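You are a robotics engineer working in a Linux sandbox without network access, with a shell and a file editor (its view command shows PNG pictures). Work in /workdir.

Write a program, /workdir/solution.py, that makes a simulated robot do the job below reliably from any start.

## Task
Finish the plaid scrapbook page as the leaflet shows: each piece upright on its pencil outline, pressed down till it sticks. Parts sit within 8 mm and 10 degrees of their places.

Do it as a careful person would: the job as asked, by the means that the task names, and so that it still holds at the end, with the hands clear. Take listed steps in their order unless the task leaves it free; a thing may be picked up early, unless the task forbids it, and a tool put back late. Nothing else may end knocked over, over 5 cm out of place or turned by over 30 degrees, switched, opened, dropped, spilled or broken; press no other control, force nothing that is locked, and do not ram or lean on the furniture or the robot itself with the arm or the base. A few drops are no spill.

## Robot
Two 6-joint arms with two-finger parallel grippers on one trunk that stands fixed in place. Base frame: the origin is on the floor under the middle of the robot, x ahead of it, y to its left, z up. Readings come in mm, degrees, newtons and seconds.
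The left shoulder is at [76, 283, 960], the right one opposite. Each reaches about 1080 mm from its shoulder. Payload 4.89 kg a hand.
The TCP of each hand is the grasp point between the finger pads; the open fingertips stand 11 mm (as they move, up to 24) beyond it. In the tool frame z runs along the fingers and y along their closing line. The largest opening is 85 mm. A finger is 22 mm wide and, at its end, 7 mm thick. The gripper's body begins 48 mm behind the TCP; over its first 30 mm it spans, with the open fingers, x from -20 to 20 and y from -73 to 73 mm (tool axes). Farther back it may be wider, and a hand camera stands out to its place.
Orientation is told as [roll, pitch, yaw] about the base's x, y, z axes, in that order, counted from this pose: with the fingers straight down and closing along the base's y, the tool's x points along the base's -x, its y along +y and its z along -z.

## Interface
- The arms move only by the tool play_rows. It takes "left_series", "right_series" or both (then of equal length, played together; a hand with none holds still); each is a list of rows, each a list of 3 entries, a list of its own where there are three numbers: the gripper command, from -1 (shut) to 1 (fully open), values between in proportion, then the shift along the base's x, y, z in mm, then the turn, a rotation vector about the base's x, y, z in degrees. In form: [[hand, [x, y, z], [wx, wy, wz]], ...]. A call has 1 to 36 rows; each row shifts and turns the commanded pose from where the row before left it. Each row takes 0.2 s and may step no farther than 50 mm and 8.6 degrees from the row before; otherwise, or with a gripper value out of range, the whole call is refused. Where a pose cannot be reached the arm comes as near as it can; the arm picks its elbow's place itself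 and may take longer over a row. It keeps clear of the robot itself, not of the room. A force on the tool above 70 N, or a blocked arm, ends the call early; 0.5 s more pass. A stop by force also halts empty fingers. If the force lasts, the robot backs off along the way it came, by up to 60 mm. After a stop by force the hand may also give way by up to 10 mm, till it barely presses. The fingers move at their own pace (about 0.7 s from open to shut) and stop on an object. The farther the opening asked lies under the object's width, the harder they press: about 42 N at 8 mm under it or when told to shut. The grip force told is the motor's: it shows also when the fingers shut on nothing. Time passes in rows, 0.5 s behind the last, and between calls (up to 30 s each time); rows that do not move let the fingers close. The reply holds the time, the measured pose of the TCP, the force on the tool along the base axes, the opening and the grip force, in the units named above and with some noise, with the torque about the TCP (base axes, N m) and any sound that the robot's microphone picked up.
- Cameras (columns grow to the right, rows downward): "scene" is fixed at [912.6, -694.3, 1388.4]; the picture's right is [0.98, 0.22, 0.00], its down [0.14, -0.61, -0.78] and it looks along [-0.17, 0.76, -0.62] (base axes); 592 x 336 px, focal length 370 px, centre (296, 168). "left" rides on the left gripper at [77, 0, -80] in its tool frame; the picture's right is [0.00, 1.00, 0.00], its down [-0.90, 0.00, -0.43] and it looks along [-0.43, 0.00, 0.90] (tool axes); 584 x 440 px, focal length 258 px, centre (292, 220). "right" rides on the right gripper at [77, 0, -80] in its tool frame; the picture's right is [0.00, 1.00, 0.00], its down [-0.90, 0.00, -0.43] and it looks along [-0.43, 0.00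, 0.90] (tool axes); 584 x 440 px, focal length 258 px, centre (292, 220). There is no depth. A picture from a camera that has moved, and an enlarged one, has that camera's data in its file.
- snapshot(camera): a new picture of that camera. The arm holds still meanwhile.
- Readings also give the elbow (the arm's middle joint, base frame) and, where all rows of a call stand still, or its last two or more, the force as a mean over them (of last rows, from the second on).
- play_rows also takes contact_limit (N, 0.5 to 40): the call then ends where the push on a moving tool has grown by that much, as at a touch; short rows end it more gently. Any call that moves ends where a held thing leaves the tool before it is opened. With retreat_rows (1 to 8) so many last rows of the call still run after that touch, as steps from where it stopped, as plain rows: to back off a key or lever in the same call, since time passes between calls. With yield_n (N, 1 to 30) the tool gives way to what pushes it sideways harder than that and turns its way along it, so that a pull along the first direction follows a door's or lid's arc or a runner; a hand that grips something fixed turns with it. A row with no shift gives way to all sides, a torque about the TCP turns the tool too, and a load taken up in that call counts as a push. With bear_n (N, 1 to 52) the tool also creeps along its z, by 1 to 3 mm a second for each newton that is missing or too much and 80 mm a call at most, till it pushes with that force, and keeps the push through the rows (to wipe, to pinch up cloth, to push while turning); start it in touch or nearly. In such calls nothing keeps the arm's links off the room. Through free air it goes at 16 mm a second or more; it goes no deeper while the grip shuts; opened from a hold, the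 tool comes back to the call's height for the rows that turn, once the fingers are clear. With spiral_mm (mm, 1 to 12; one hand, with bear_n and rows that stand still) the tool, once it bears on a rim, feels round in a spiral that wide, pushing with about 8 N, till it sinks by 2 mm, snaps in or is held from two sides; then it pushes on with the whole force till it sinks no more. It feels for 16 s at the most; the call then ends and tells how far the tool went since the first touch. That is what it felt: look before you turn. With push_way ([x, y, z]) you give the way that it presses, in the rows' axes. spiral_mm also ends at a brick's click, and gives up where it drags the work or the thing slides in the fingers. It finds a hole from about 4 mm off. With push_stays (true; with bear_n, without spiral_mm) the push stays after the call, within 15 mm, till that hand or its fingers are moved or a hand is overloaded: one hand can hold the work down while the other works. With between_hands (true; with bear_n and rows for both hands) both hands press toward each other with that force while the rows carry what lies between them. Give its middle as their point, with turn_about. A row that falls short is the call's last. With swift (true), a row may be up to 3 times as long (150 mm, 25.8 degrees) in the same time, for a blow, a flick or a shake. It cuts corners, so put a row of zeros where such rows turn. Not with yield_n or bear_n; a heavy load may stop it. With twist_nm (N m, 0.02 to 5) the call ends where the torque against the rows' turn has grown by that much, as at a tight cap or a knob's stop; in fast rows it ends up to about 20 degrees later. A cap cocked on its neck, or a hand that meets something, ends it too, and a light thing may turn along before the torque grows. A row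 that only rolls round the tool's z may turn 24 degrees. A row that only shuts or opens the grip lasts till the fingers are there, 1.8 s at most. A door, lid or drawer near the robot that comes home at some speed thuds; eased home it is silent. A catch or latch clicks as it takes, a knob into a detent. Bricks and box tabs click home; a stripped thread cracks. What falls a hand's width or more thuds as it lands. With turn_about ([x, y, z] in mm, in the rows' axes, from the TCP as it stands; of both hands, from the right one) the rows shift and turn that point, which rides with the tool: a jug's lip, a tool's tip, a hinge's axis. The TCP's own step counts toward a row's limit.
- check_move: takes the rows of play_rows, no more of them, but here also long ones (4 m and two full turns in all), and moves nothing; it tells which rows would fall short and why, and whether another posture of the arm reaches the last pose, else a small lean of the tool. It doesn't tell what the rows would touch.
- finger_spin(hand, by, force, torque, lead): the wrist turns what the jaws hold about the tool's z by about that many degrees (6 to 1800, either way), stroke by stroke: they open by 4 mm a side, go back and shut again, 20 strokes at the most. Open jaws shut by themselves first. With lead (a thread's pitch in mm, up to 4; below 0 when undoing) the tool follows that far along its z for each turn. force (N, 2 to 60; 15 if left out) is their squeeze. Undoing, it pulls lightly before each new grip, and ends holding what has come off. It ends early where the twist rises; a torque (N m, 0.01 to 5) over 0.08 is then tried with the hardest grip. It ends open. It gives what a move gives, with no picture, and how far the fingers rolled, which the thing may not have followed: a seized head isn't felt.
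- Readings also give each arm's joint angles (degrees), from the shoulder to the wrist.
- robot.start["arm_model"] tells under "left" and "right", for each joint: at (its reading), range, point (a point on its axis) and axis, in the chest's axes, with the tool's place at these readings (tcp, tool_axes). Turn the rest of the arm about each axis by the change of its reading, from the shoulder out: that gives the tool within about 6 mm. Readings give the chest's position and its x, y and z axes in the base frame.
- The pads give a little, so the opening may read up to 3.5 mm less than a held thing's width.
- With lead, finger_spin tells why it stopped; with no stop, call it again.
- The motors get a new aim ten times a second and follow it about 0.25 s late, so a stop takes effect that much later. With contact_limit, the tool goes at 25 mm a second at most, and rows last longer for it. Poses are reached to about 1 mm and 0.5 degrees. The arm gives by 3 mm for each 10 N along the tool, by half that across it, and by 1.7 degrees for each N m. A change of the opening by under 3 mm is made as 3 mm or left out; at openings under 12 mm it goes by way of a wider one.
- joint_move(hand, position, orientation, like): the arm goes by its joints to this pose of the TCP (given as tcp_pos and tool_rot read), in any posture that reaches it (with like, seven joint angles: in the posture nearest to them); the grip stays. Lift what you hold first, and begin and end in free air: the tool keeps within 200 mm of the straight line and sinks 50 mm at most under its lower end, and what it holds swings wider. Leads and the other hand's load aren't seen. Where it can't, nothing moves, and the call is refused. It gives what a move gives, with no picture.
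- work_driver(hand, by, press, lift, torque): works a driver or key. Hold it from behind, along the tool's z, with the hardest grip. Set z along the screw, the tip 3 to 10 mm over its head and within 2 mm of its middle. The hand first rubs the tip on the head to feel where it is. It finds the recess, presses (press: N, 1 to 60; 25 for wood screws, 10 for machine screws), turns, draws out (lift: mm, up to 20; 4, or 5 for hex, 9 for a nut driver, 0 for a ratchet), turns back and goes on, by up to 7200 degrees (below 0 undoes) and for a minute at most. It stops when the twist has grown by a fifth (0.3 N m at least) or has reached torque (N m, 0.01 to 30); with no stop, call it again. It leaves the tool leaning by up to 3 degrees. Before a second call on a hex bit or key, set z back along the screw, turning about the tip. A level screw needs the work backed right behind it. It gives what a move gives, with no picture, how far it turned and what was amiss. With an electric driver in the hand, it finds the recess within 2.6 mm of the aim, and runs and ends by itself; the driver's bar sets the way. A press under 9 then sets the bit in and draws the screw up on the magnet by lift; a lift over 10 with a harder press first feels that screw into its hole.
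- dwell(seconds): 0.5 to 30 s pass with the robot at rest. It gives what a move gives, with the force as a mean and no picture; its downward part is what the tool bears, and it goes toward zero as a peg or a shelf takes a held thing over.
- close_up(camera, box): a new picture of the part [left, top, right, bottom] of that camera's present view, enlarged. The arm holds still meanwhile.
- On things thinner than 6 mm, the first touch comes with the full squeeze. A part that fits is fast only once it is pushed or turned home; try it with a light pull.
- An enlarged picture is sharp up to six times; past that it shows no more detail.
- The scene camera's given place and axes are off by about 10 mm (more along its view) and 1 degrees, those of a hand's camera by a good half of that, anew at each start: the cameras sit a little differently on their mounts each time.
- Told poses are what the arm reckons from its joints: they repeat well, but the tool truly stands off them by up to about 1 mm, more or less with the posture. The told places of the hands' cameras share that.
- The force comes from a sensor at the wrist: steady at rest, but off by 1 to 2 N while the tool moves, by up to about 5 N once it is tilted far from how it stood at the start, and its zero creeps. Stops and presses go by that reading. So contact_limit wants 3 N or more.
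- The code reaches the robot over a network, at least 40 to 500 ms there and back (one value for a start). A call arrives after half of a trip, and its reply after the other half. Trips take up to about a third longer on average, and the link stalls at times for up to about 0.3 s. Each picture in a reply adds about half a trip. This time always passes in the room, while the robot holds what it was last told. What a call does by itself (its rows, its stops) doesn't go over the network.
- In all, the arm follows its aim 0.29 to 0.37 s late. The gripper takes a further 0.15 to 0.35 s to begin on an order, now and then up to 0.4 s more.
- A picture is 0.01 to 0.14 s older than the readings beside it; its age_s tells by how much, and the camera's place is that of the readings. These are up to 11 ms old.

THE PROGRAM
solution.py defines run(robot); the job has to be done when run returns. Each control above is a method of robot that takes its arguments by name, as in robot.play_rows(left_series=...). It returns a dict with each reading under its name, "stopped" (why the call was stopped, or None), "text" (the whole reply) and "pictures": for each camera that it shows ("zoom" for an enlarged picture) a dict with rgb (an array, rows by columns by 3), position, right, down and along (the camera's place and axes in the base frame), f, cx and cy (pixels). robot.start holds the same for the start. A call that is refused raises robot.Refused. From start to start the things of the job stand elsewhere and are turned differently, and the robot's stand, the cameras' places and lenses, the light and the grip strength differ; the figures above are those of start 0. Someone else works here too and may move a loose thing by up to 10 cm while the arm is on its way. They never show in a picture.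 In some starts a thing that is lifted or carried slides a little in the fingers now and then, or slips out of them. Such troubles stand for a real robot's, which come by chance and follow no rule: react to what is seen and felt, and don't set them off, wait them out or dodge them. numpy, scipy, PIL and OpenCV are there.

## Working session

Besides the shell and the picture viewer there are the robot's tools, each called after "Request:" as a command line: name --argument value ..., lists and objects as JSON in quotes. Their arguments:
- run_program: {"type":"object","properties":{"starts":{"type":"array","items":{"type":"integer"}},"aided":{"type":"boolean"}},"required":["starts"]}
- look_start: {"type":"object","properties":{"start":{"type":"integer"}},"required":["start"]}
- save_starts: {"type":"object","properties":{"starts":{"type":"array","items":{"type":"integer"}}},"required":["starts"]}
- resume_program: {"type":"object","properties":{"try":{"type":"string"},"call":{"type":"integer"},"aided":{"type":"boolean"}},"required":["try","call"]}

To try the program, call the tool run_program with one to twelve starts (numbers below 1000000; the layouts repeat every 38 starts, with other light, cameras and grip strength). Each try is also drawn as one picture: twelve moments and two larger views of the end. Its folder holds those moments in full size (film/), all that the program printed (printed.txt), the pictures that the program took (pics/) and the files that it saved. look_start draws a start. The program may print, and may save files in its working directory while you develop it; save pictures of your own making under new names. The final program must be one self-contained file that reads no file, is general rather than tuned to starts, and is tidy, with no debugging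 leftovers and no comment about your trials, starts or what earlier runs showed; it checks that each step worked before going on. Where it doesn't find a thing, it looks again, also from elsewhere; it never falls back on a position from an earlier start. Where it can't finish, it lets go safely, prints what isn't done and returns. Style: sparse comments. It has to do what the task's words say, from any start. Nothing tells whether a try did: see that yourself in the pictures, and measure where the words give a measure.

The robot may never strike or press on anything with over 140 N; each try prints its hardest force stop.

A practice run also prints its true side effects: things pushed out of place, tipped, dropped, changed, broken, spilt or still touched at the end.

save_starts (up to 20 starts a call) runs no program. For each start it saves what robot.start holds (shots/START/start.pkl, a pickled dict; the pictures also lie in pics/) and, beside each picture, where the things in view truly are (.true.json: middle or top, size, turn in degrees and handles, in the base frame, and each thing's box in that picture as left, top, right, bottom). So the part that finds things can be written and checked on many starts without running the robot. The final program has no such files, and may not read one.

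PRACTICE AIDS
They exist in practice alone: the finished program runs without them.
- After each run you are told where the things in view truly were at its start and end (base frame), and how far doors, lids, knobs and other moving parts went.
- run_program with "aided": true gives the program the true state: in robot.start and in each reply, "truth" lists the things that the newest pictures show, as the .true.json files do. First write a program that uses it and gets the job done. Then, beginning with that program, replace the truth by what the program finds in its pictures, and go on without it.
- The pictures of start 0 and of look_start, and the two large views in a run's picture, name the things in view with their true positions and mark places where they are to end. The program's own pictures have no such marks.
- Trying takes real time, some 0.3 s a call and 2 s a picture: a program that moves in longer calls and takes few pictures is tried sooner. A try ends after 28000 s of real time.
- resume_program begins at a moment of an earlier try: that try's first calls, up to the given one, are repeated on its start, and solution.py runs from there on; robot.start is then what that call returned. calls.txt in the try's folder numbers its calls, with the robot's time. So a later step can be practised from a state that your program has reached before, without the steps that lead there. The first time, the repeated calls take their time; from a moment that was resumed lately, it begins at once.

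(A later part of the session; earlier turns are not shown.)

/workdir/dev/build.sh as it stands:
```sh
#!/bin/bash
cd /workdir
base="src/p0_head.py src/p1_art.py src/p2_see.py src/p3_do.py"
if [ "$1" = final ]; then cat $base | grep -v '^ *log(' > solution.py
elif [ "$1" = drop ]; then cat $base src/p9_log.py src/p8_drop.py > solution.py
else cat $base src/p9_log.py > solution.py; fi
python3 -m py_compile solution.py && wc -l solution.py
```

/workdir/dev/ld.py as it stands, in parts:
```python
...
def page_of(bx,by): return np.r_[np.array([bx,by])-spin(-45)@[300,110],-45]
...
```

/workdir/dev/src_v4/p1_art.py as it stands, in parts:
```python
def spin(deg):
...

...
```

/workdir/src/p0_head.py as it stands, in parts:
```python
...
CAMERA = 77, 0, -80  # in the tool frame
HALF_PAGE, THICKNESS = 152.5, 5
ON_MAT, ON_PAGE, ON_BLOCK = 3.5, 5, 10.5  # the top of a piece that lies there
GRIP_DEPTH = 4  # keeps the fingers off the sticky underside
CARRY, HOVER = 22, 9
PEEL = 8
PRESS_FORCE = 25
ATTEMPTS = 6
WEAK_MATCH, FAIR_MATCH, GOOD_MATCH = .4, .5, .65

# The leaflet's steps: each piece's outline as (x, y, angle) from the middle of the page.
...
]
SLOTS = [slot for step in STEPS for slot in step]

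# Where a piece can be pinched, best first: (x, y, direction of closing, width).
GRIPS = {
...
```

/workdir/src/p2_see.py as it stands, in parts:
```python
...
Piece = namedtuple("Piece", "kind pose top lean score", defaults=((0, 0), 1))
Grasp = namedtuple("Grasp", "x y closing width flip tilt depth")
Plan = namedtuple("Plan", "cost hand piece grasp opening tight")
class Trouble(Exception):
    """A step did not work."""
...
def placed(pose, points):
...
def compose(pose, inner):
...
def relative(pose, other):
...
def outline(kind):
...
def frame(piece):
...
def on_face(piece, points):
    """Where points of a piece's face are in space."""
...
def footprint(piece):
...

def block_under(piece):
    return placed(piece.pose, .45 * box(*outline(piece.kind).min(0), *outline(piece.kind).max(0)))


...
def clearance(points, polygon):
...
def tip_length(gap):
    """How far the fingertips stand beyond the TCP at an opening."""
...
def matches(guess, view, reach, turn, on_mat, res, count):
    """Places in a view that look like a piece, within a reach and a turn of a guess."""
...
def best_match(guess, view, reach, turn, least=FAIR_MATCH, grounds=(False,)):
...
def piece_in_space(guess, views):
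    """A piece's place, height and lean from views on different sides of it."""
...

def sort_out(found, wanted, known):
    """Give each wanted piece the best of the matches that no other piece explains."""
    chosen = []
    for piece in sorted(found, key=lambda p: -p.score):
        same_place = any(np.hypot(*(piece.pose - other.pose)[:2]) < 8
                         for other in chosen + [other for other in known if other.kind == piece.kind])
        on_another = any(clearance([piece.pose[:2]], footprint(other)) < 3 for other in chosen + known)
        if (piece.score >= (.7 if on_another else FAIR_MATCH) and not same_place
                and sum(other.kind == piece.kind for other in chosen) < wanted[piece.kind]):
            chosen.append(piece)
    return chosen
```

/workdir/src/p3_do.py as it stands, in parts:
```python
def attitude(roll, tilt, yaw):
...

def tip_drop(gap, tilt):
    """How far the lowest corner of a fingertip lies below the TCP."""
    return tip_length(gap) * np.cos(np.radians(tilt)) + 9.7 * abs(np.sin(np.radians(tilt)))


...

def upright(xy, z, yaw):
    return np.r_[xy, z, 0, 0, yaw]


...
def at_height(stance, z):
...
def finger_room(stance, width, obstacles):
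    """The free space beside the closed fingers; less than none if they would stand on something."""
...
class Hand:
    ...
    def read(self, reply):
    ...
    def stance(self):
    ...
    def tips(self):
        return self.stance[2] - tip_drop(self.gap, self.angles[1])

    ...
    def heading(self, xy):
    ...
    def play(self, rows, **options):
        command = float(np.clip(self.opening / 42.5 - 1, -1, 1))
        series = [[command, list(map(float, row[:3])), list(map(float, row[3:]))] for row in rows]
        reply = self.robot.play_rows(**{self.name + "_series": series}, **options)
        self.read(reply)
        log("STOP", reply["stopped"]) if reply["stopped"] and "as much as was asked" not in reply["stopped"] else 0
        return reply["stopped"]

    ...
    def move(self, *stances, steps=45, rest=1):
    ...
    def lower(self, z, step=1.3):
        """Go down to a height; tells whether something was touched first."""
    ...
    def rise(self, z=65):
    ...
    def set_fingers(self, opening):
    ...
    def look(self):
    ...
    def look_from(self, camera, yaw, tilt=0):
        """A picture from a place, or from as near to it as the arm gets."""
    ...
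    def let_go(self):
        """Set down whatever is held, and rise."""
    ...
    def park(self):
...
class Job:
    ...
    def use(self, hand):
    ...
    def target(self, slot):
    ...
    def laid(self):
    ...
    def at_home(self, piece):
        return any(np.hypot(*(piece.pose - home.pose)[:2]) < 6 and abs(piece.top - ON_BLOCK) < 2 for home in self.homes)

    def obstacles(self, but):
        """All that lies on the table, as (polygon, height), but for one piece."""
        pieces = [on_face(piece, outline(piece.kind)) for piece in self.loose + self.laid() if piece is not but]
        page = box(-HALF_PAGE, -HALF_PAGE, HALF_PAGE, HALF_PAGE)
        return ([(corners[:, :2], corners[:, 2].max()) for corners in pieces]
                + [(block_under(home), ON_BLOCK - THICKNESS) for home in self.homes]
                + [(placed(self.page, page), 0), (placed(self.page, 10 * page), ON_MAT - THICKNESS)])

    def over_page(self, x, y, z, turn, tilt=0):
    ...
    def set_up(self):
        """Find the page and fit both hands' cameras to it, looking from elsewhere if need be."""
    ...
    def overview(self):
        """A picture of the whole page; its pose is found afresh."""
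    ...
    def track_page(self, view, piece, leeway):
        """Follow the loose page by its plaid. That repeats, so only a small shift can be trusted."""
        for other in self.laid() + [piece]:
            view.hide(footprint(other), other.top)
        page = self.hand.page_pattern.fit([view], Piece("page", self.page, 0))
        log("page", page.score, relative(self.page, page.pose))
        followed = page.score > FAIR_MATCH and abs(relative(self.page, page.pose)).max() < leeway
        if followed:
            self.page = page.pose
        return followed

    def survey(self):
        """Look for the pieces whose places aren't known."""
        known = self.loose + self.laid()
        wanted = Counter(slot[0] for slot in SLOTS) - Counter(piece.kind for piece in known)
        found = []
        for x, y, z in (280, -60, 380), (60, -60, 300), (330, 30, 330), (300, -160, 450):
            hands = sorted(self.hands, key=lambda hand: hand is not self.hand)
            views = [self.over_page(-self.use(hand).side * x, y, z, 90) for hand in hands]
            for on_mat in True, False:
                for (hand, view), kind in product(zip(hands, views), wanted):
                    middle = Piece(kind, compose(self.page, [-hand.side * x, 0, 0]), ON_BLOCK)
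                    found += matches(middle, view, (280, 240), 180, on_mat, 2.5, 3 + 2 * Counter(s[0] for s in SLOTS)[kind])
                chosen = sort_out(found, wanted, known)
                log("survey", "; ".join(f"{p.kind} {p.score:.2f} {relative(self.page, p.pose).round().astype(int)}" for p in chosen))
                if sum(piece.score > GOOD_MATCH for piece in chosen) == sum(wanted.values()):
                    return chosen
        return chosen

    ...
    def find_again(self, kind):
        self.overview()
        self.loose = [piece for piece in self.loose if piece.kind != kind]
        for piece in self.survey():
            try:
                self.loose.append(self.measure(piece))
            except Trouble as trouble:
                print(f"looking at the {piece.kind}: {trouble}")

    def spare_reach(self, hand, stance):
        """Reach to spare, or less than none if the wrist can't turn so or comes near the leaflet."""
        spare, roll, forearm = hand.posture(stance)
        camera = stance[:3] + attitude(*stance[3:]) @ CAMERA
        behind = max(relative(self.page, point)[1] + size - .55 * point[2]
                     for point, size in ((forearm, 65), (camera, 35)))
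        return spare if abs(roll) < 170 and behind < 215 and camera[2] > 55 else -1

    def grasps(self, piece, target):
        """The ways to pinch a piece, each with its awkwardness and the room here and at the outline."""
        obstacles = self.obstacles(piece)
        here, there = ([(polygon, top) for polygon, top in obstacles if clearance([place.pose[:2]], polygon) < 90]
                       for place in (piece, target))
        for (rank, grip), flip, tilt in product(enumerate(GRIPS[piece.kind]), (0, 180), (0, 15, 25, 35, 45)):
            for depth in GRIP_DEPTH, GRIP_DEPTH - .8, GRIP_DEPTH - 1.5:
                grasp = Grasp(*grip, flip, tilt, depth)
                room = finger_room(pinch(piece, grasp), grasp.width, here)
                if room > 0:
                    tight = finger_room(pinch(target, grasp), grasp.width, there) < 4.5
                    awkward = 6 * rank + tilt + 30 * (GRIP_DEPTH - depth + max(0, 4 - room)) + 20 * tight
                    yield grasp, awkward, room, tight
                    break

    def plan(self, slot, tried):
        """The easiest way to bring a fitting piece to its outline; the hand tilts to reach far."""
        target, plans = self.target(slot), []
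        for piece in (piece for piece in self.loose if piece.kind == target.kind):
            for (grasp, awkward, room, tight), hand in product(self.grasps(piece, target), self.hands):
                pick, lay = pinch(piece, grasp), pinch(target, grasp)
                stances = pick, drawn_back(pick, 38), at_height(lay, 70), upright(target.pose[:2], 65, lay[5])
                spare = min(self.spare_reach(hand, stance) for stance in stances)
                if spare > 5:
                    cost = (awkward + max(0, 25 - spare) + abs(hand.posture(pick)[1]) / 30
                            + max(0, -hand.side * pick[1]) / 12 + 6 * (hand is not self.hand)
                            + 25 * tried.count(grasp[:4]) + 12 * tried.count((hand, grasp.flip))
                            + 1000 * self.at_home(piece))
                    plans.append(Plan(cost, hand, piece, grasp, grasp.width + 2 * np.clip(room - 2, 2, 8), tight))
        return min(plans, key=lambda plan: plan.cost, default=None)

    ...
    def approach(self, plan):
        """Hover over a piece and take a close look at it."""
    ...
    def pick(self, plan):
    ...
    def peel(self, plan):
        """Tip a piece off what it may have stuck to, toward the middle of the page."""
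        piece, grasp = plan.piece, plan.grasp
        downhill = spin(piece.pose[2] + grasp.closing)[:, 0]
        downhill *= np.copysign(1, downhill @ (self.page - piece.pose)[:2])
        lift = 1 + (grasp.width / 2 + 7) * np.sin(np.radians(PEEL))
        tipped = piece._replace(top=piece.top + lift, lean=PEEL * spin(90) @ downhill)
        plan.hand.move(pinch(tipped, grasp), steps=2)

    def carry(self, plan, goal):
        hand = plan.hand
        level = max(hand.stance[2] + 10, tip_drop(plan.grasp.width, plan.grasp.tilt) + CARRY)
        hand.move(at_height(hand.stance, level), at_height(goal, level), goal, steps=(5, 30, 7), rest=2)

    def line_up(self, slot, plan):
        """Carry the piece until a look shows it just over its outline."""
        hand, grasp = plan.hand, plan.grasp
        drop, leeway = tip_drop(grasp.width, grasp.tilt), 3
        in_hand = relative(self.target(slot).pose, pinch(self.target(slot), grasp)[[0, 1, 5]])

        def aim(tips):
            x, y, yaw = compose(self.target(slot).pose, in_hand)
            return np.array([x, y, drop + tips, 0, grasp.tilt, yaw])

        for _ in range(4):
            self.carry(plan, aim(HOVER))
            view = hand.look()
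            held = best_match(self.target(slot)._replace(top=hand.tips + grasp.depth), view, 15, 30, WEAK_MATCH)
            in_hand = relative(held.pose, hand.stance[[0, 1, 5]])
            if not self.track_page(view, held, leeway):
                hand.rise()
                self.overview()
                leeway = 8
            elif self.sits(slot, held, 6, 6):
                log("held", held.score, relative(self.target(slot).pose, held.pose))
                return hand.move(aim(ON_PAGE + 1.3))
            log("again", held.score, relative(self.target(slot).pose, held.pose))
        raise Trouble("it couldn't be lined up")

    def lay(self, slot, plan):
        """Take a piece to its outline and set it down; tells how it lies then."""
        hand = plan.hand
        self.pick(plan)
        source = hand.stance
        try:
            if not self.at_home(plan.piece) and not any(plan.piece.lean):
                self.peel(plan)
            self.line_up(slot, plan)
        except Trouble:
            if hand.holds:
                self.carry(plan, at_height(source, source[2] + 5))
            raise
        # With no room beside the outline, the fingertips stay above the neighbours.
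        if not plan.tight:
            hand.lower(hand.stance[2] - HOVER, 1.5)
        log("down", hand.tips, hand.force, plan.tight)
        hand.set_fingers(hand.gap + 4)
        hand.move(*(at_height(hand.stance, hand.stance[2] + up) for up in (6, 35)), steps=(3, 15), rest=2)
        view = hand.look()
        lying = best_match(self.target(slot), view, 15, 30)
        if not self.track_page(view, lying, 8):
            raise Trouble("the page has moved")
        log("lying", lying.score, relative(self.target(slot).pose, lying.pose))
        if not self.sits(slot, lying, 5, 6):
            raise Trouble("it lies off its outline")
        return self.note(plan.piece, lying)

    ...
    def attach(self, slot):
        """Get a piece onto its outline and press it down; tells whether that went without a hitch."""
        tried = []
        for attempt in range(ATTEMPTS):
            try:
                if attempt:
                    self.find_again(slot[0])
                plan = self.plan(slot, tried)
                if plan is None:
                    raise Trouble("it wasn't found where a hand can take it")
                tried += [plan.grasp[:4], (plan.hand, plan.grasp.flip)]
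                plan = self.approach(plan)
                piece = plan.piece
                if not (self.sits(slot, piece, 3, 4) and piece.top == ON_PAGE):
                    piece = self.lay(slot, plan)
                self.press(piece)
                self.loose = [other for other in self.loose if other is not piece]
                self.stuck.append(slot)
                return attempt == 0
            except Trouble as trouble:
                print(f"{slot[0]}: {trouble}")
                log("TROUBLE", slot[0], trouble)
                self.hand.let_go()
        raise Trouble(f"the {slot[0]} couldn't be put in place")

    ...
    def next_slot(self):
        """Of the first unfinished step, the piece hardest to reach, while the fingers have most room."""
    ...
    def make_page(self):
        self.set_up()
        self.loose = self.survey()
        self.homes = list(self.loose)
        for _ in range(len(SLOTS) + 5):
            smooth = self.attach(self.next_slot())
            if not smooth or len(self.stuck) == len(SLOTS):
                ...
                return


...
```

View /workdir/runs/033_start29/film.png

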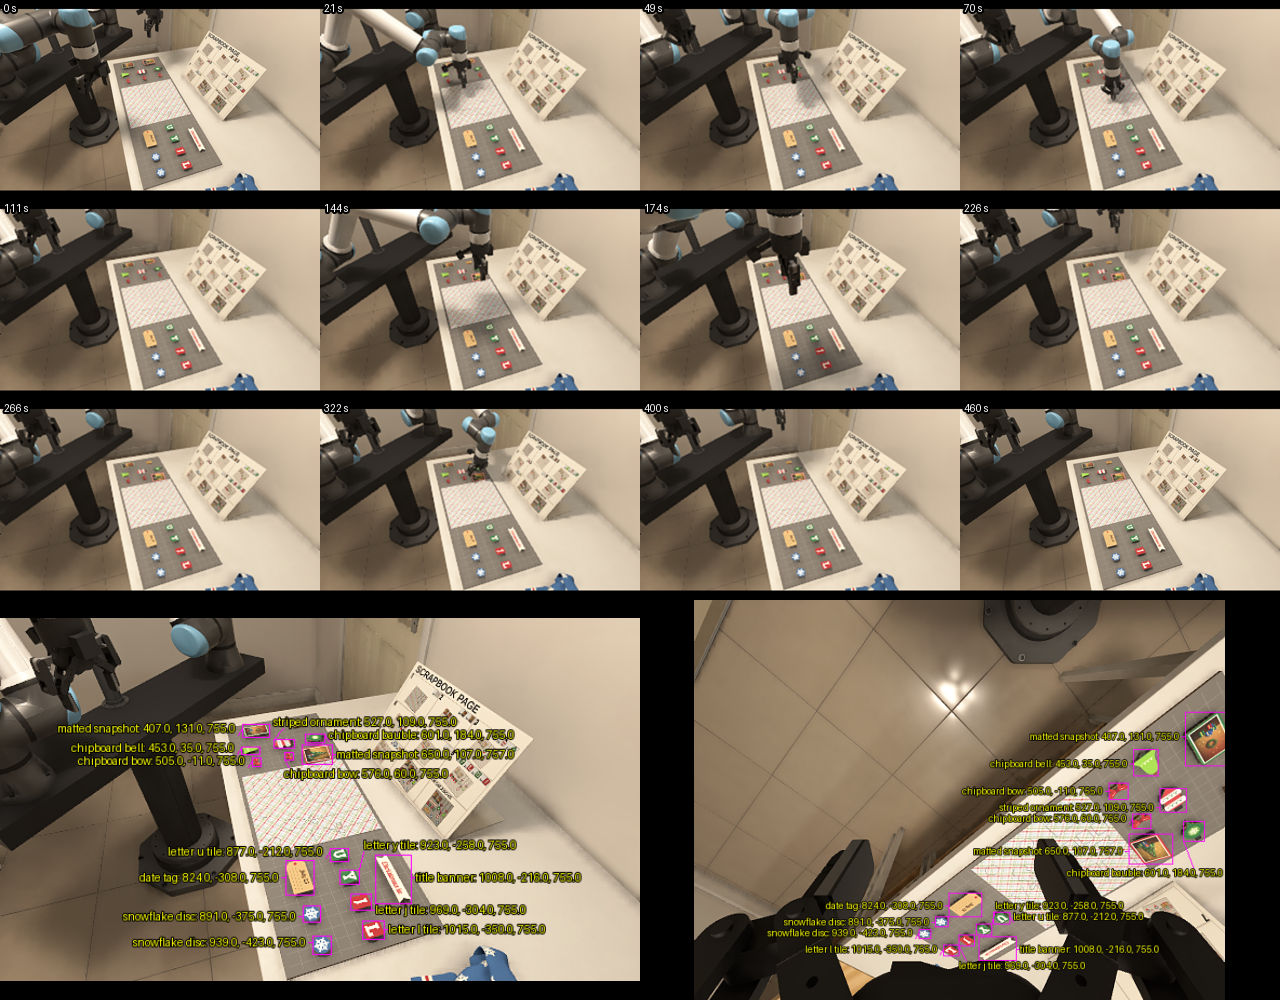

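```bash
cd /workdir; cat > dev/e10.py <<'EOF'


def run(robot):
    job = Job(robot)
    job.set_up()
    job.loose = job.survey(); job.homes = list(job.loose)
    for slot in [SLOTS[0], SLOTS[8], SLOTS[4], SLOTS[6], SLOTS[9], SLOTS[15]]:
        try:
            plan = job.approach(job.plan(slot, []))
            hand, grasp = plan.hand, plan.grasp
            job.pick(plan)
            job.line_up(slot, plan)
            for h in (4, 8, 14, 22, 32):
                hand.move(at_height(hand.stance, tip_drop(grasp.width, grasp.tilt) + h + 1), rest=2)
                hand.set_fingers(hand.gap + 6)
                hand.move(at_height(hand.stance, tip_drop(grasp.width, grasp.tilt) + 45), rest=2)
                view = hand.look()
                lying = best_match(job.target(slot), view, 25, 30)
                job.track_page(view, lying, 12)
                p0 = job.page.copy()
                plan = plan._replace(piece=lying)
                job.pick(plan)
                s = hand.stance
                hand.move(at_height(s, s[2] + 3), steps=2)
                f = hand.force.copy()
                d = np.r_[spin(job.page[2])[:, 0] * 6, 3, 0, 0, 0]
                hand.move(s + d, steps=2, rest=2)
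                view = hand.look()
                job.track_page(view, lying, 12)
                moved = relative(p0, job.page)
                print(slot[0], h, "off", relative(job.target(slot).pose, lying.pose).round(1), "page moved", moved.round(1), "F", f, hand.force, flush=True)
                if np.hypot(*moved[:2]) > 2.5:
                    now = lying._replace(pose=lying.pose + np.r_[d[:2], 0])
                    hand.move(s + d * [1, 1, 0, 0, 0, 0], steps=2)
                    job.peel(plan._replace(piece=now))
                    f = hand.force.copy()
                    hand.move(at_height(s + d, s[2] + 8), steps=3, rest=2)
                    job.track_page(hand.look(), lying, 12); p0 = job.page.copy()
                    hand.move(at_height(s, s[2] + 8), steps=3, rest=2)
                    job.track_page(hand.look(), lying, 12)
                    print("   after peel, page moved", relative(p0, job.page).round(1), f, flush=True)
                job.line_up(slot, plan)
            hand.lower(hand.stance[2] - HOVER, 1.5)
            hand.set_fingers(hand.gap + 4)
            hand.rise()
            job.loose = [p for p in job.loose if np.hypot(*(p.pose - job.homes[0].pose)[:2]) > -1]
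            job.stuck.append(slot)
        except Trouble as t:
            print("trouble", slot[0], t); job.hand.let_go(); job.overview()
    job.hand.park()
EOF
cat src/p0_head.py src/p1_art.py src/p2_see.py src/p3_do.py src/p9_log.py dev/e10.py > solution.py; python3 -m py_compile solution.py
```

```text
(no output)
```

Request:
run_program --starts '[30]' --aided true

```text
start 30: the program ran to its end; ended at 797 s after 516 calls; force stops 0; side effects: none; picture: runs/034_start30/film.png
truly, at the start (base frame, mm): chipboard bauble middle [566.0, 290.0, 755.0], turned -45.0 degrees; striped ornament middle [492.0, 216.0, 755.0], turned -45.0 degrees; chipboard bell middle [417.0, 141.0, 755.0], turned -45.0 degrees; chipboard bow middle [611.0, 237.0, 755.0], turned -45.0 degrees; chipboard bow middle [541.0, 166.0, 755.0], turned -45.0 degrees; chipboard bow middle [470.0, 95.0, 755.0], turned -45.0 degrees; matted snapshot middle [474.0, 339.0, 755.0], turned -45.0 degrees; matted snapshot middle [371.0, 237.0, 755.0], turned -45.0 degrees; title banner middle [972.0, -110.0, 755.0], turned -45.0 degrees; letter j tile middle [933.0, -198.0, 755.0], turned -45.0 degrees; letter u tile middle [841.0, -106.0, 755.0], turned -45.0 degrees; letter l tile middle [979.0, -244.0, 755.0], turned -45.0 degrees; letter y tile middle [887.0, -152.0, 755.0], turned -45.0 degrees; date tag middle [788.0, -202.0, 755.0], turned -45.0 degrees; snowflake disc middle [856.0, -269.0, 755.0], turned -45.0 degrees; snowflake disc middle [904.0, -317.0, 755.0], turned -45.0 degrees
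truly, at the end (base frame, mm): chipboard bauble middle [706.0, 9.0, 750.0], turned -45.0 degrees; striped ornament middle [492.0, 216.0, 755.0], turned -45.0 degrees; chipboard bell middle [417.0, 141.0, 755.0], turned -45.0 degrees; chipboard bow middle [611.0, 237.0, 755.0], turned -45.0 degrees; chipboard bow middle [541.0, 166.0, 755.0], turned -45.0 degrees; chipboard bow middle [734.0, -34.0, 750.0], turned -45.0 degrees; matted snapshot middle [667.0, 161.0, 750.0], turned -39.0 degrees; matted snapshot middle [371.0, 237.0, 755.0], turned -45.0 degrees; title banner middle [637.0, 79.0, 750.0], turned -45.0 degrees; letter j tile middle [933.0, -198.0, 755.0], turned -45.0 degrees; letter u tile middle [841.0, -106.0, 755.0], turned -45.0 degrees; letter l tile middle [979.0, -244.0, 755.0], turned -45.0 degrees; letter y tile middle [644.0, 7.0, 750.0], turned -45.0 degrees; date tag middle [548.0, 7.0, 750.0], turned -42.0 degrees; snowflake disc middle [856.0, -269.0, 755.0], turned -45.0 degrees; snowflake disc middle [904.0, -317.0, 755.0], turned -45.0 degrees
 page moved [-0.1  0.4  0. ] F [ 0.1 -0.5  0.2] [-0.9  0.2 -0.9]
banner 4 off [-4.4  0.5  0.1] page moved [ 3.2 -0.5 -0. ] F [-0.7 -0.4 -1.1] [-1.1 -0.8  0.2]
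   after peel, page moved [-0.   0.2  0. ] [-0.7 -0.9  0.4]
banner 8 off [-0.6 -0.1 -0.2] page moved [-0.  -0.4  0. ] F [-0.6 -1.1  0.4] [-1.2 -0.3  0.2]
banner 14 off [-0.8 -0.1  0.3] page moved [ 0.  0. -0.] F [-0.6 -0.7  0.1] [-0.9 -1.2  0.1]
banner 22 off [-6.7 -0.4  0.1] page moved [ 5.5  0.2 -0. ] F [-1.2 -0.7 -0.9] [-0.7 -1.4  0.2]
   after peel, page moved [ 0.1 -0.2 -0. ] [-0.9 -0.8 -0.2]
banner 32 off [-1.9  0.2  0.4] page moved [-0.2  0.1 -0. ] F [-1.2 -1.   0.1] [-1.  -1.2 -0.1]
bauble 4 off [-0.5  0.1  0.3] page moved [ 0.2  0.3 -0. ] F [-0.6 -0.1 -0.3] [-0.4  0.1 -0.8]
bauble 8 off [-0.1  0.3  1. ] page moved [-0.2  0.2 -0.1] F [-0.5 -0.7 -0.5] [-0.3 -0.8 -1. ]
bauble 14 off [ 0.  -0.   1.1] page moved [-0.3 -0.1  0. ] F [-0.5 -0.2 -0.7] [-0.7 -0.5 -0.6]
bauble 22 off [0.2 0.2 0.6] page moved [-0.3  0.2  0. ] F [ 0.4 -0.7 -0.4] [-0.6 -0.2 -0.5]
bauble 32 off [-0.7 -0.2  1.6] page moved [-0.   0.4 -0. ] F [ 0.1 -0.7 -1. ] [-0.5 -0.8 -0.4]
bow 4 off [ 0.3 -0.5 -0.6] page moved [ 0.1  0.3 -0. ] F [-0.5  0.1 -1. ] [ 0.  -0.2 -1. ]
bow 8 off [ 0.1 -0.2 -1.6] page moved [-0.4  0.4  0. ] F [-0.1 -0.6 -0.5] [-0.2 -0.4 -0.8]
bow 14 off [0.2 0.  0.7] page moved [-0.1 -0.   0.1] F [-0.6 -0.3 -0.8] [-0.9  0.  -0.3]
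bow 22 off [-0.2 -0.2  2.6] page moved [ 0.  0. -0.] F [-0.4 -0.5 -0.6] [-0.8 -0.9 -0.8]
bow 32 off [-0.4 -0.7  2.6] page moved [ 0.2  0.2 -0. ] F [-0.2 -0.3 -1. ] [-0.6 -0.5 -1.3]
letter Y 4 off [-0.2  0.4  0.4] page moved [ 0.3 -0.6 -0. ] F [-0.2  0.8  0.3] [-0.9  0.7  0. ]
letter Y 8 off [-0.1 -0.3 -1. ] page moved [ 0.6 -0.  -0.1] F [-0.5  0.7 -0.1] [-0.4  0.1  0.2]
letter Y 14 off [0.4 0.2 1.7] page moved [-0.  -0.1 -0. ] F [-0.5  0.   0.6] [-1.1  0.4  0.5]
letter Y 22 off [-0.8  0.6 -0.1] page moved [ 0.1 -0.6  0. ] F [-0.3  0.3  0. ] [-0.4  0.2  0.3]
letter Y 32 off [0.6 0.4 7.6] page moved [-0.2 -0.3 -0.1] F [-0.8 -0.4  0.2] [-0.5  0.6  0.4]
tag 4 off [ 1.2 -0.1  0.2] page moved [0.3 0.1 0. ] F [-0.6  0.2 -0.1] [-0.9  0.8  0.2]
tag 8 off [0.1 0.1 0.2] page moved [ 0.2 -0.2 -0. ] F [-0.8  0.5  0.5] [-0.9  0.1  0.3]
tag 14 off [ 0.4 -0.1  0.2] page moved [0. 0. 0.] F [-0.4  0.4  0.1] [-1.   0.4  0.2]
tag 22 off [-0.5  0.2  0.3] page moved [ 0.1 -0.2  0.1] F [-1.3  0.4  0. ] [-1.1  0.6 -0.1]
tag 32 off [-0.  -0.4  0.7] page moved [-0.1  0.2  0.1] F [-0.9  0.3  0.3] [-0.8  0.2  0.3]
```

```bash
cd /workdir; head -12 runs/034_start30/printed.txt; grep -v -e '^# look' -e '^# page' runs/034_start30/log.txt | cut -c1-150 | sed -n 2,40p
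```

```text
tree snapshot 4 off [ 0.3 -0.9 -0.2] page moved [-0.2  0.6  0. ] F [ 0.  -0.3 -0.2] [-0.4  0.   0. ]
tree snapshot 8 off [-0.4  0.  -0.8] page moved [ 0.1  0.1 -0. ] F [-0.3 -0.6 -0.6] [-0.3  0.  -0.1]
tree snapshot 14 off [-0.2  0.1 -0.5] page moved [ 0.2  0.  -0.1] F [-0.1 -0.2 -0.6] [-0.2  0.4 -0.1]
tree snapshot 22 off [-0.4 -0.  -0.4] page moved [0.  0.3 0.1] F [ 0.   0.  -0.7] [-0.3 -0.1 -0.4]
tree snapshot 32 off [ 0.1 -0.2 -1.8] page moved [-0.1  0.4  0. ] F [ 0.1 -0.5  0.2] [-0.9  0.2 -0.9]
banner 4 off [-4.4  0.5  0.1] page moved [ 3.2 -0.5 -0. ] F [-0.7 -0.4 -1.1] [-1.1 -0.8  0.2]
   after peel, page moved [-0.   0.2  0. ] [-0.7 -0.9  0.4]
banner 8 off [-0.6 -0.1 -0.2] page moved [-0.  -0.4  0. ] F [-0.6 -1.1  0.4] [-1.2 -0.3  0.2]
banner 14 off [-0.8 -0.1  0.3] page moved [ 0.  0. -0.] F [-0.6 -0.7  0.1] [-0.9 -1.2  0.1]
banner 22 off [-6.7 -0.4  0.1] page moved [ 5.5  0.2 -0. ] F [-1.2 -0.7 -0.9] [-0.7 -1.4  0.2]
   after peel, page moved [ 0.1 -0.2 -0. ] [-0.9 -0.8 -0.2]
banner 32 off [-1.9  0.2  0.4] page moved [-0.2  0.1 -0. ] F [-1.2 -1.   0.1] [-1.  -1.2 -0.1]
# tree snapshot left (0, 8, 0, 57, 0, 0, 4) 73.0 seen 0.84 [-369.9   75.7    0. ] [-0.2  1.3  0.1]
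# grip 56.7 21.0 low 0.46 [-0.3 -0.8 -0.3]
# held 0.83 [-0.7 -0.   0.1]
# grip 57.2 21.3 low -0.04 [-0.8 -0.3 -0.1]
# held 0.82 [-0.1  0.2  0.3]
# grip 56.7 20.7 low 0.06 [-0.5 -0.1  0.2]
# held 0.83 [0.9 0.4 0.3]
# grip 56.7 20.9 low -0.34 [-0.6  0.1  0.3]
# held 0.82 [ 0.1 -0.6 -0.2]
# grip 57.2 19.5 low -0.74 [ 0.2 -0.4 -0.8]
# held 0.81 [0.6 0.3 0. ]
# grip 56.7 21.1 low -0.54 [-0.4  0.3  0.4]
# held 0.82 [ 0.3  0.8 -0.3]
# banner right (-25, 0, 90, 26, 0, 35, 4) 42.0 seen 0.86 [300.6 107.8  -0.2] [ 0.1 -0.   0.1]
# grip 25.9 18.3 low -0.82 [-0.7 -1.   0.3]
# held 0.85 [ 0.6 -0.3  0.9]
# grip 25.9 19.1 low -0.32 [-1.2 -0.9  0.9]
# held 0.86 [-0.2 -0.1  0.6]
# grip 25.9 19.7 low -0.22 [-0.5 -1.   0.5]
# held 0.85 [ 1.  -0.8 -0.3]
# grip 25.9 19.2 low -0.52 [-0.8 -0.8  0.7]
# held 0.86 [0.9 0.5 0.4]
# grip 25.9 19.2 low 0.08 [-0.9 -1.   0.4]
# held 0.85 [ 0.7 -0.8  0.3]
# grip 25.9 19.3 low -0.42 [-0.9 -1.   0.5]
# held 0.85 [0.  0.2 0.8]
# bauble left (0, 3, 0, 42, 0, 0, 4) 58.0 seen 0.97 [-277.5  104.4   -0.2] [ 0.2  1.5 -0.1]
# grip 41.6 17.5 low -0.06 [-0.7 -1.1  0.2]
# held 0.94 [-0.1  0.3  0.4]
# grip 41.6 19.7 low -0.56 [-0.8 -0.6  0. ]
# held 0.94 [ 0.4 -0.3  0.2]
# grip 41.6 20.5 low -0.36 [-1.3  0.3 -0.5]
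# held 0.95 [-0.1 -0.1 -1. ]
# grip 41.6 18.1 low -0.36 [-0.1  0.3 -0.1]
# held 0.95 [-0.2 -0.6  0.4]
# grip 41.6 18.0 low 0.04 [-0.7 -0.1 -0.2]
# held 0.95 [-0.2  0.4 -0.1]
# grip 41.6 18.3 low -0.26 [-0.1 -1.2 -0.1]
# held 0.94 [-0.5 -0.2 -0.7]
```

```bash
cd /workdir; mkdir -p dev/src_v5; cp src/* dev/src_v5/; python3 - <<'EOF'
import re
p='src/p3_do.py'; s=open(p).read()
def rep(a,b,n=1):
    global s
    assert s.count(a)==n,(a,s.count(a))
    s=s.replace(a,b)
def between(a,b,new):
    global s
    i=s.index(a); j=s.index(b,i)
    s=s[:i]+new+s[j:]

between('def tip_drop(','def upright(','''def tip_drop(gap, roll, tilt):
    """How far the lowest corner of a fingertip lies below the TCP."""
    return abs(attitude(roll, tilt, 0)[2]) @ [9.7, gap / 2 + 5, tip_length(gap)]


def pinch(piece, grasp, above=0):
    """The stance that pinches a piece, or one that far above it."""
    turn = frame(piece) * Rotation.from_euler("ZX", [grasp.closing + 90 + grasp.flip, grasp.askew], degrees=True)
    back = (tip_length(grasp.width) - 10) * np.sin(np.radians(grasp.tilt))
    depth = grasp.depth + grasp.width / 2 * abs(np.tan(np.radians(grasp.askew)))
    height = tip_drop(grasp.width, 0, grasp.tilt) - depth + above
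    place = on_face(piece, np.array(grasp[:2])) + turn.apply([back, 0, height])
    return np.r_[place, (turn * Rotation.from_euler("y", grasp.tilt, degrees=True)).as_euler("xyz", degrees=True)]


def variants(piece, x, y, closing, width, flip, tilt):
    """A grasp, then shallower ones, then ones with the hand more upright than a leaning piece."""
    slope = np.dot(piece.lean, spin(piece.pose[2] + closing + 90 + flip)[:, 0])
    for askew in (0, -slope / 2, -slope) if abs(slope) > 3 else (0,):
        span = abs(spin(askew)[0]) @ [width, THICKNESS]
        for depth in GRIP_DEPTHS:
            yield Grasp(x, y, closing, span, flip, tilt, depth, askew)


''')
rep('tip_drop(self.gap, self.angles[1])','tip_drop(self.gap, *self.angles[:2])',2)
rep('''        series = [[command, list(map(float, row[:3])), list(map(float, row[3:]))] for row in rows]
''','''        series = [[command, row[:3].tolist(), row[3:].tolist()] for row in rows]
''')
rep('''        self.page = page.pose
        return followed''','''        self.page = page.pose
        return followed''') if 0 else 0
between('    def survey(self):','    def spare_reach(','''    def missing(self):
        return COUNTS - Counter(piece.kind for piece in self.loose + self.laid())

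    def beneath(self, piece):
        """The known pieces that the middle of this one lies over."""
        return [other for other in self.loose + self.laid() if clearance([piece.pose[:2]], footprint(other)) < 0]

    def sightings(self, x, y, z, grounds):
        """What looks like a missing piece, likeliest first, as each hand sees its side of the table."""
        found = []
        for hand in sorted(self.hands, key=lambda hand: hand is not self.hand):
            view = self.over_page(-self.use(hand).side * x, y, z, 90)
            for kind, on_mat in product(self.missing(), grounds):
                middle = Piece(kind, compose(self.page, [-hand.side * x, 0, 0]), ON_BLOCK)
                found += matches(middle, view, (280, 240), 180, on_mat, 2.5, 3 + 2 * COUNTS[kind])
        return sorted(found, key=lambda piece: .2 * bool(self.beneath(piece)) - piece.score)

    def survey(self):
        """Find the pieces on the blocks where they wait."""
        for piece in self.sightings(*LOOKOUTS[0], grounds=(True,)):
            if piece.score > GOOD_MATCH and self.missing()[piece.kind] and not self.beneath(piece):
                self.loose.append(piece)
        log("survey", "; ".join(f"{p.kind} {p.score:.2f} {relative(self.page, p.pose).round().astype(int)}" for p in self.loose))
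        self.search()
        self.homes = [piece for piece in self.loose if piece.top == ON_BLOCK]

    def search(self):
        """Look from more places for the missing pieces, and closely at all that could be one."""
        refuted = []
        for lookout in LOOKOUTS:
            if not self.missing():
                return
            limit = len(refuted) + 2
            for piece in self.sightings(*lookout, grounds=(True, False)):
                new = not any(other.kind == piece.kind and apart(piece, other) < 10
                              for other in self.loose + self.laid() + refuted)
                if new and piece.score > WEAK_MATCH and self.missing()[piece.kind] and len(refuted) < limit:
                    log("sighted", piece.kind, piece.score, relative(self.page, piece.pose))
                    try:
                        self.loose.append(self.measure(piece))
                    except Trouble:
                        refuted.append(piece)

    def measure(self, piece):
        """How a piece lies that may have fallen: flat, leaning or on top of another."""
        hand = self.use(self.left if piece.pose[1] > self.page[1] else self.right)
        ahead = np.r_[piece.pose[:2], hand.heading(piece.pose[:2])]
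        views = [hand.look_from(np.r_[placed(ahead, np.array([x, y])), 140], ahead[2], tilt)
                 for x, y, tilt in ((-20, 55, 10), (-70, 0, 20), (-20, -55, 10))]
        piece = piece_in_space(piece, views)
        log("measured", piece.kind, piece.score, piece.pose, piece.top, piece.lean)
        if piece.score < GOOD_MATCH or any(abs(piece.top - other.top) < 2.5 for other in self.beneath(piece)):
            raise Trouble("it is something else")
        level = min((ON_MAT, ON_PAGE, ON_BLOCK, ON_BLOCK + THICKNESS), key=lambda top: abs(top - piece.top))
        if np.hypot(*piece.lean) < 4 and abs(level - piece.top) < 1.3:
            return piece._replace(top=level, lean=(0, 0))
        return piece

    def find_again(self, kind):
        self.overview()
        self.loose = [piece for piece in self.loose if piece.kind != kind]
        self.search()

''')
rep('''any(np.hypot(*(piece.pose - home.pose)[:2]) < 6 and abs(piece.top - ON_BLOCK) < 2 for home in self.homes)''',
    '''piece.top == ON_BLOCK and any(apart(piece, home) < 6 for home in self.homes)''')
between('            for depth in GRIP_DEPTH,','    def plan(','''            for grasp in variants(piece, *grip, flip, tilt):
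                room = finger_room(pinch(piece, grasp), grasp.width, here)
                if room > 0:
                    tight = finger_room(pinch(target, grasp), grasp.width, there) < 4.5
                    unsure = GRIP_DEPTHS[0] - grasp.depth + max(0, 4 - room)
                    yield grasp, 6 * rank + tilt + 2 * abs(grasp.askew) + 30 * unsure + 20 * tight, room, tight
                    if room > 3:
                        break

''')
rep('tried.count(grasp[:4])','tried.count(grasp[:3])')
rep('tried += [plan.grasp[:4]','tried += [plan.grasp[:3]')
rep('lean=PEEL * spin(90) @ downhill)','lean=piece.lean + PEEL * spin(90) @ downhill)')
rep('''        level = max(hand.stance[2] + 10, tip_drop(plan.grasp.width, plan.grasp.tilt) + CARRY)
''','''        level = max(hand.stance[2] + 14, tip_drop(hand.gap, *goal[3:5]) + CARRY)
''')
between('        hand, grasp = plan.hand, plan.grasp\n        drop, leeway','            in_hand = relative(held.pose','''        hand, grasp, leeway = plan.hand, plan.grasp, 3
        seat = pinch(self.target(slot), grasp)
        in_hand = relative(self.target(slot).pose, seat[[0, 1, 5]])

        def aim(tips):
            x, y, yaw = compose(self.target(slot).pose, in_hand)
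            return np.r_[x, y, tip_drop(grasp.width, *seat[3:5]) + tips, seat[3:5], yaw]

        for _ in range(4):
            self.carry(plan, aim(HOVER))
            view = hand.look()
            expected = self.target(slot)._replace(top=ON_PAGE + hand.stance[2] - seat[2])
            held = best_match(expected, view, 15, 30, WEAK_MATCH)
''')
rep("if not self.at_home(plan.piece) and not any(plan.piece.lean):","if not self.at_home(plan.piece):")
rep('''        self.loose = self.survey()
        self.homes = list(self.loose)
''','''        self.survey()
''')
rep('''    def carry(self, plan, goal):
        hand = plan.hand
''','''    def carry(self, goal):
        hand = self.hand
''')
s=s.replace('self.carry(plan, ','self.carry(')
open(p,'w').write(s)

p='src/p2_see.py'; s=open(p).read()
rep('"x y closing width flip tilt depth")','"x y closing width flip tilt depth askew")')
i=s.index('\n\ndef sort_out('); s=s[:i]
rep('''def block_under(piece):''','''def apart(piece, other):
    return np.hypot(*(piece.pose - other.pose)[:2])


def block_under(piece):''')
open(p,'w').write(s)

p='src/p0_head.py'; s=open(p).read()
rep("GRIP_DEPTH = 4  # keeps","GRIP_DEPTHS = 4, 3.2, 2.5  # keep")
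rep('''for slot in step]
''','''for slot in step]
COUNTS = Counter(slot[0] for slot in SLOTS)
''')
rep('''ATTEMPTS = 6
''','''ATTEMPTS = 6
LOOKOUTS = (280, -60, 380), (60, -60, 300), (330, 30, 330), (300, -160, 450)  # from the middle of the page
''')
open(p,'w').write(s)
EOF
cat > dev/t11.py <<'EOF'
import sys; sys.path.insert(0,'/workdir/dev')
from ld import *
import pickle, time
log=lambda *a:None
N={'tree snapshot':[(-370,75)],'wreath snapshot':[(-370,-70)],'bauble':[(-270,105)],'striped ornament':[(-270,0)],'bell':[(-270,-105)],'bow':[(-200,100),(-200,0),(-200,-100)],'banner':[(300,110)],'letter U':[(205,20)],'letter Y':[(270,20)],'letter J':[(335,20)],'letter L':[(400,20)],'tag':[(235,-85)],'disc':[(330,-85),(398,-85)]}
class R: pass
R.start={f'{h}_{k}':v for h in ('left','right') for k,v in dict(tcp_pos=[500,0,1000],tool_rot=[0,0,0],wrist_force=[0,0,0],finger_gap=85,grip_force=0).items()}
def job_at(bx,by):
    j=Job(R); j.page=page_of(bx,by)
    for h in j.hands: h.floor=747.5
    j.loose=[Piece(k,compose(j.page,[*p,0]),ON_BLOCK) for k in N for p in N[k]]; j.homes=list(j.loose)
    return j
if __name__=='__main__':
    j=job_at(1008,-216)
    j.loose[0]=Piece('tree snapshot',np.array([650.3,106.7,-47.1]),11.4,np.array([13.,12.1]))
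    t=time.time(); p=j.plan(SLOTS[0],[]); print(time.time()-t,p.cost,p.hand.name,p.grasp,p.opening,p.tight, pinch(p.piece,p.grasp), pinch(j.target(SLOTS[0]),p.grasp))
    j=job_at(972,-110)
    while len(j.stuck)<16:
        t=time.time(); s=j.next_slot(); p=j.plan(s,[]); print(s[0],round(time.time()-t,1),round(p.cost),p.hand.name,tuple(p.grasp),p.opening,p.tight)
        j.hand=p.hand; j.loose=[q for q in j.loose if q is not p.piece]; j.stuck.append(s)
EOF
python3 dev/t11.py
```

```text
Traceback (most recent call last):
  File "/workdir/dev/t11.py", line 16, in <module>
    t=time.time(); p=j.plan(SLOTS[0],[]); print(time.time()-t,p.cost,p.hand.name,p.grasp,p.opening,p.tight, pinch(p.piece,p.grasp), pinch(j.target(SLOTS[0]),p.grasp))
                                                              ^^^^^^
AttributeError: 'NoneType' object has no attribute 'cost'
```

```bash
cd /workdir; cat > dev/t12.py <<'EOF'
import sys; sys.path.insert(0,'/workdir/dev')
from t11 import *
j=job_at(1008,-216)
pc=j.loose[0]=Piece('tree snapshot',np.array([650.3,106.7,-47.1]),11.4,np.array([13.,12.1]))
print(relative(j.page,pc.pose)); print(on_face(pc,outline(pc.kind)))
obs=j.obstacles(pc)
for g in variants(pc,0,8,0,57,0,0):
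    st=pinch(pc,g); tool=attitude(*st[3:]); tip=tip_length(g.width)
    print(tuple(np.round(g,1)),st,[ (st[:3]+tool@[0,s*g.width/2,tip]).round(1) for s in (-1,1)],finger_room(st,g.width,obs),[ (i,round(finger_room(st,g.width,[o]),1)) for i,o in enumerate(obs) if finger_room(st,g.width,[o])<1])
EOF
python3 dev/t12.py
```

```text
[-181.12   85.25   -2.1 ]
[[601.79  98.67  20.1 ]
 [638.74  58.91   2.72]
 [698.81 114.73   2.7 ]
 [661.86 154.49  20.08]]
(0.0, 8.0, 0.0, 57.0, 0.0, 0.0, 4.0, 0.0) [659.42 108.64  26.35  17.76   0.01  42.9 ] [array([673.8,  93.2,  -1.1]), array([636.9, 132.9,  16.3])] -1377.7558663227294 [(31, -5.3), (32, -1377.8)]
(0.0, 8.0, 0.0, 57.0, 0.0, 0.0, 3.2, 0.0) [659.59 108.46  27.11  17.76   0.01  42.9 ] [array([674. ,  93. ,  -0.3]), array([637. , 132.7,  17. ])] -1377.3424091833713 [(31, -5.5), (32, -1377.3)]
(0.0, 8.0, 0.0, 57.0, 0.0, 0.0, 2.5, 0.0) [659.73 108.31  27.78  17.76   0.01  42.9 ] [array([674.1,  92.8,   0.3]), array([637.2, 132.6,  17.7])] -1377.5558273376764 [(31, -5.7), (32, -1377.6)]
(0.0, 8.0, 0.0, 57.1, 0.0, 0.0, 4.0, -8.9) [657.34 110.88  22.48   8.88   0.01  42.9 ] [array([674.5,  92.4,  -1.4]), array([636.1, 133.8,   7.4])] -1378.3221042496698 [(4, -5.6), (31, -6.2), (32, -1378.3)]
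(0.0, 8.0, 0.0, 57.1, 0.0, 0.0, 3.2, -8.9) [657.43 110.79  23.27   8.88   0.01  42.9 ] [array([674.6,  92.4,  -0.6]), array([636.2, 133.7,   8.2])] -1378.4454940379665 [(4, -5.6), (31, -6.3), (32, -1378.4)]
(0.0, 8.0, 0.0, 57.1, 0.0, 0.0, 2.5, -8.9) [657.5  110.71  23.97   8.88   0.01  42.9 ] [array([674.6,  92.3,   0.1]), array([636.2, 133.6,   8.9])] -6.053488685880214 [(4, -5.5), (31, -6.1)]
(0.0, 8.0, 0.0, 55.8, 0.0, 0.0, 4.0, -17.8) [656.16 112.15  18.42   0.     0.01  42.9 ] [array([675.2,  91.7,  -1.5]), array([637.2, 132.6,  -1.5])] -1379.4132773933222 [(4, -5.0), (31, -7.0), (32, -1379.4)]
(0.0, 8.0, 0.0, 55.8, 0.0, 0.0, 3.2, -17.8) [656.16 112.15  19.22   0.     0.01  42.9 ] [array([675.2,  91.7,  -0.7]), array([637.2, 132.6,  -0.7])] -6.913311371709984 [(4, -5.0), (31, -6.9)]
(0.0, 8.0, 0.0, 55.8, 0.0, 0.0, 2.5, -17.8) [656.16 112.15  19.92   0.     0.01  42.9 ] [array([675.2,  91.7,  -0. ]), array([637.2, 132.6,  -0. ])] -6.913316766494761 [(4, -5.0), (31, -6.9)]
```

```bash
cd /workdir; python3 - <<'EOF'
p='src/p3_do.py'; s=open(p).read()
def rep(a,b,n=1):
    global s
    assert s.count(a)==n,(a,s.count(a))
    s=s.replace(a,b)
def between(a,b,new):
    global s
    i=s.index(a); j=s.index(b,i)
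    s=s[:i]+new+s[j:]
rep('''    depth = grasp.depth + grasp.width / 2 * abs(np.tan(np.radians(grasp.askew)))
    height = tip_drop(grasp.width, 0, grasp.tilt) - depth + above
''','''    height = tip_drop(grasp.width, 0, grasp.tilt) - grasp.depth + above
''')
between('def variants(','def upright(','''def variants(piece, x, y, closing, width, flip, tilt):
    """A grasp, shallower ones, and ones more upright than a leaning piece, each with its risk."""
    slope = np.dot(piece.lean, spin(piece.pose[2] + closing + 90 + flip)[:, 0])
    for askew, bite in product((0, -slope / 2, -slope) if abs(slope) > 3 else (0,), BITES):
        cos, sin = abs(spin(askew)[0])
        grasp = Grasp(x, y, closing, width * cos + THICKNESS * sin, flip, tilt, bite + width / 2 * sin, askew)
        yield grasp, 2 * abs(askew) + 30 * (BITES[0] - bite)


''')
between('            for grasp in variants(','    def plan(','''            for grasp, risk in variants(piece, *grip, flip, tilt):
                room = finger_room(pinch(piece, grasp), grasp.width, here)
                if room > 0:
                    tight = finger_room(pinch(target, grasp), grasp.width, there) < 4.5
                    yield grasp, risk + 6 * rank + tilt + 30 * max(0, 4 - room) + 20 * tight, room, tight
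                if room > 3:
                    break

''')
rep('''            return piece._replace(top=level, lean=(0, 0))
        return piece
''','''            return piece._replace(top=level, lean=(0, 0))
        lowest = on_face(piece, outline(piece.kind))[:, 2].min() - THICKNESS * frame(piece).as_matrix()[2, 2]
        return piece._replace(top=piece.top + max(0, MAT - lowest))
''')
rep("(placed(self.page, 10 * page), ON_MAT - THICKNESS)","(placed(self.page, 10 * page), MAT)")
open(p,'w').write(s)
p='src/p0_head.py'; s=open(p).read()
rep("GRIP_DEPTHS = 4, 3.2, 2.5  # keep the fingers off the sticky underside","BITES = 4, 3.2, 2.6, 2  # how far the fingers reach down an edge, clear of the sticky underside")
rep("HALF_PAGE, THICKNESS = 152.5, 5","HALF_PAGE, THICKNESS, MAT = 152.5, 5, -1.5")
open(p,'w').write(s)
EOF
sed -i 's/-47.1\]),11.4,/-47.1]),11.95,/' dev/t11.py; python3 dev/t11.py
```

```text
0.2119743824005127 109.78297668677644 left Grasp(x=0, y=-12, closing=0, width=55.808727874435924, flip=0, tilt=0, depth=11.293265663191121, askew=-17.75978019863883) 59.808727874435924 True [641.51  98.53  20.62   0.     0.01  42.9 ] [690.67  52.98  13.25 -17.76  -0.    50.  ]
tree snapshot 0.2 1001 left (0, 8, 0, 57.0, 0, 0, 4.0, 0) 73.0 False
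wreath snapshot 0.2 1002 left (0, 10, 0, 57.0, 0, 0, 4.0, 0) 73.0 False
bell 0.2 1002 left (0, -19, 0, 42.0, 0, 0, 4.0, 0) 58.0 False
striped ornament 0.2 1002 left (0, 1, 0, 42.0, 0, 0, 4.0, 0) 58.0 False
bauble 0.1 1001 left (0, 3, 0, 42.0, 0, 0, 4.0, 0) 58.0 False
bow 0.4 1002 left (0, 3, 0, 38.0, 0, 0, 4.0, 0) 54.0 False
bow 0.2 1022 left (0, 3, 0, 38.0, 0, 0, 4.0, 0) 54.0 True
bow 0.1 1002 left (0, 3, 0, 38.0, 0, 0, 4.0, 0) 54.0 False
banner 0.2 1054 right (-25, 0, 90, 26.0, 0, 35, 4.0, 0) 42.0 False
letter L 0.5 1020 right (0, 0, 90, 38.0, 0, 15, 4.0, 0) 54.0 False
letter Y 0.4 1002 right (0, 0, 90, 38.0, 180, 0, 4.0, 0) 54.0 False
letter U 0.3 1002 right (0, 0, 90, 38.0, 180, 0, 4.0, 0) 54.0 False
letter J 0.2 1006 right (0, 0, 90, 38.0, 180, 0, 4.0, 0) 54.0 False
disc 0.8 1001 right (0, 0, 0, 34.0, 0, 0, 4.0, 0) 50.0 False
disc 0.3 1002 right (0, 0, 0, 34.0, 0, 0, 4.0, 0) 50.0 False
tag 0.2 1002 right (0, 0, 90, 44.0, 180, 0, 4.0, 0) 60.0 False
```

```bash
cd /workdir; dev/build.sh
```

```text
1085 solution.py
```

Request:
run_program --starts '[29]'

```text
start 29: the program ran to its end; ended at 602 s after 308 calls; force stops 0; side effects: none; picture: runs/035_start29/film.png
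truly, at the start (base frame, mm): chipboard bauble middle [601.0, 184.0, 755.0], turned -45.0 degrees; striped ornament middle [527.0, 109.0, 755.0], turned -45.0 degrees; chipboard bell middle [453.0, 35.0, 755.0], turned -45.0 degrees; chipboard bow middle [647.0, 131.0, 755.0], turned -45.0 degrees; chipboard bow middle [576.0, 60.0, 755.0], turned -45.0 degrees; chipboard bow middle [505.0, -11.0, 755.0], turned -45.0 degrees; matted snapshot middle [509.0, 233.0, 755.0], turned -45.0 degrees; matted snapshot middle [407.0, 131.0, 755.0], turned -45.0 degrees; title banner middle [1008.0, -216.0, 755.0], turned -45.0 degrees; letter j tile middle [969.0, -304.0, 755.0], turned -45.0 degrees; letter u tile middle [877.0, -212.0, 755.0], turned -45.0 degrees; letter l tile middle [1015.0, -350.0, 755.0], turned -45.0 degrees; letter y tile middle [923.0, -258.0, 755.0], turned -45.0 degrees; date tag middle [824.0, -308.0, 755.0], turned -45.0 degrees; snowflake disc middle [891.0, -375.0, 755.0], turned -45.0 degrees; snowflake disc middle [939.0, -423.0, 755.0], turned -45.0 degrees
truly, at the end (base frame, mm): chipboard bauble middle [744.0, -90.0, 750.0], turned -45.0 degrees; striped ornament middle [735.0, -171.0, 750.0], turned -45.0 degrees; chipboard bell middle [811.0, -163.0, 750.0], turned -45.0 degrees; chipboard bow middle [780.0, -55.0, 750.0], turned -45.0 degrees; chipboard bow middle [772.0, -134.0, 751.0], turned -44.0 degrees; chipboard bow middle [844.0, -129.0, 750.0], turned -45.0 degrees; matted snapshot middle [705.0, 62.0, 750.0], turned -40.0 degrees; matted snapshot middle [750.0, 7.0, 750.0], turned -49.0 degrees; title banner middle [674.0, -20.0, 751.0], turned -45.0 degrees; letter j tile middle [603.0, -16.0, 750.0], turned -45.0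 degrees; letter u tile middle [631.0, -42.0, 750.0], turned -45.0 degrees; letter l tile middle [656.0, -67.0, 750.0], turned -45.0 degrees; letter y tile middle [681.0, -93.0, 751.0], turned -45.0 degrees; date tag middle [587.0, -94.0, 750.0], turned -42.0 degrees; snowflake disc middle [650.0, -170.0, 751.0], turned -45.0 degrees; snowflake disc middle [725.0, -245.0, 751.0], turned -45.0 degrees
All pieces are pressed down on their outlines.
```

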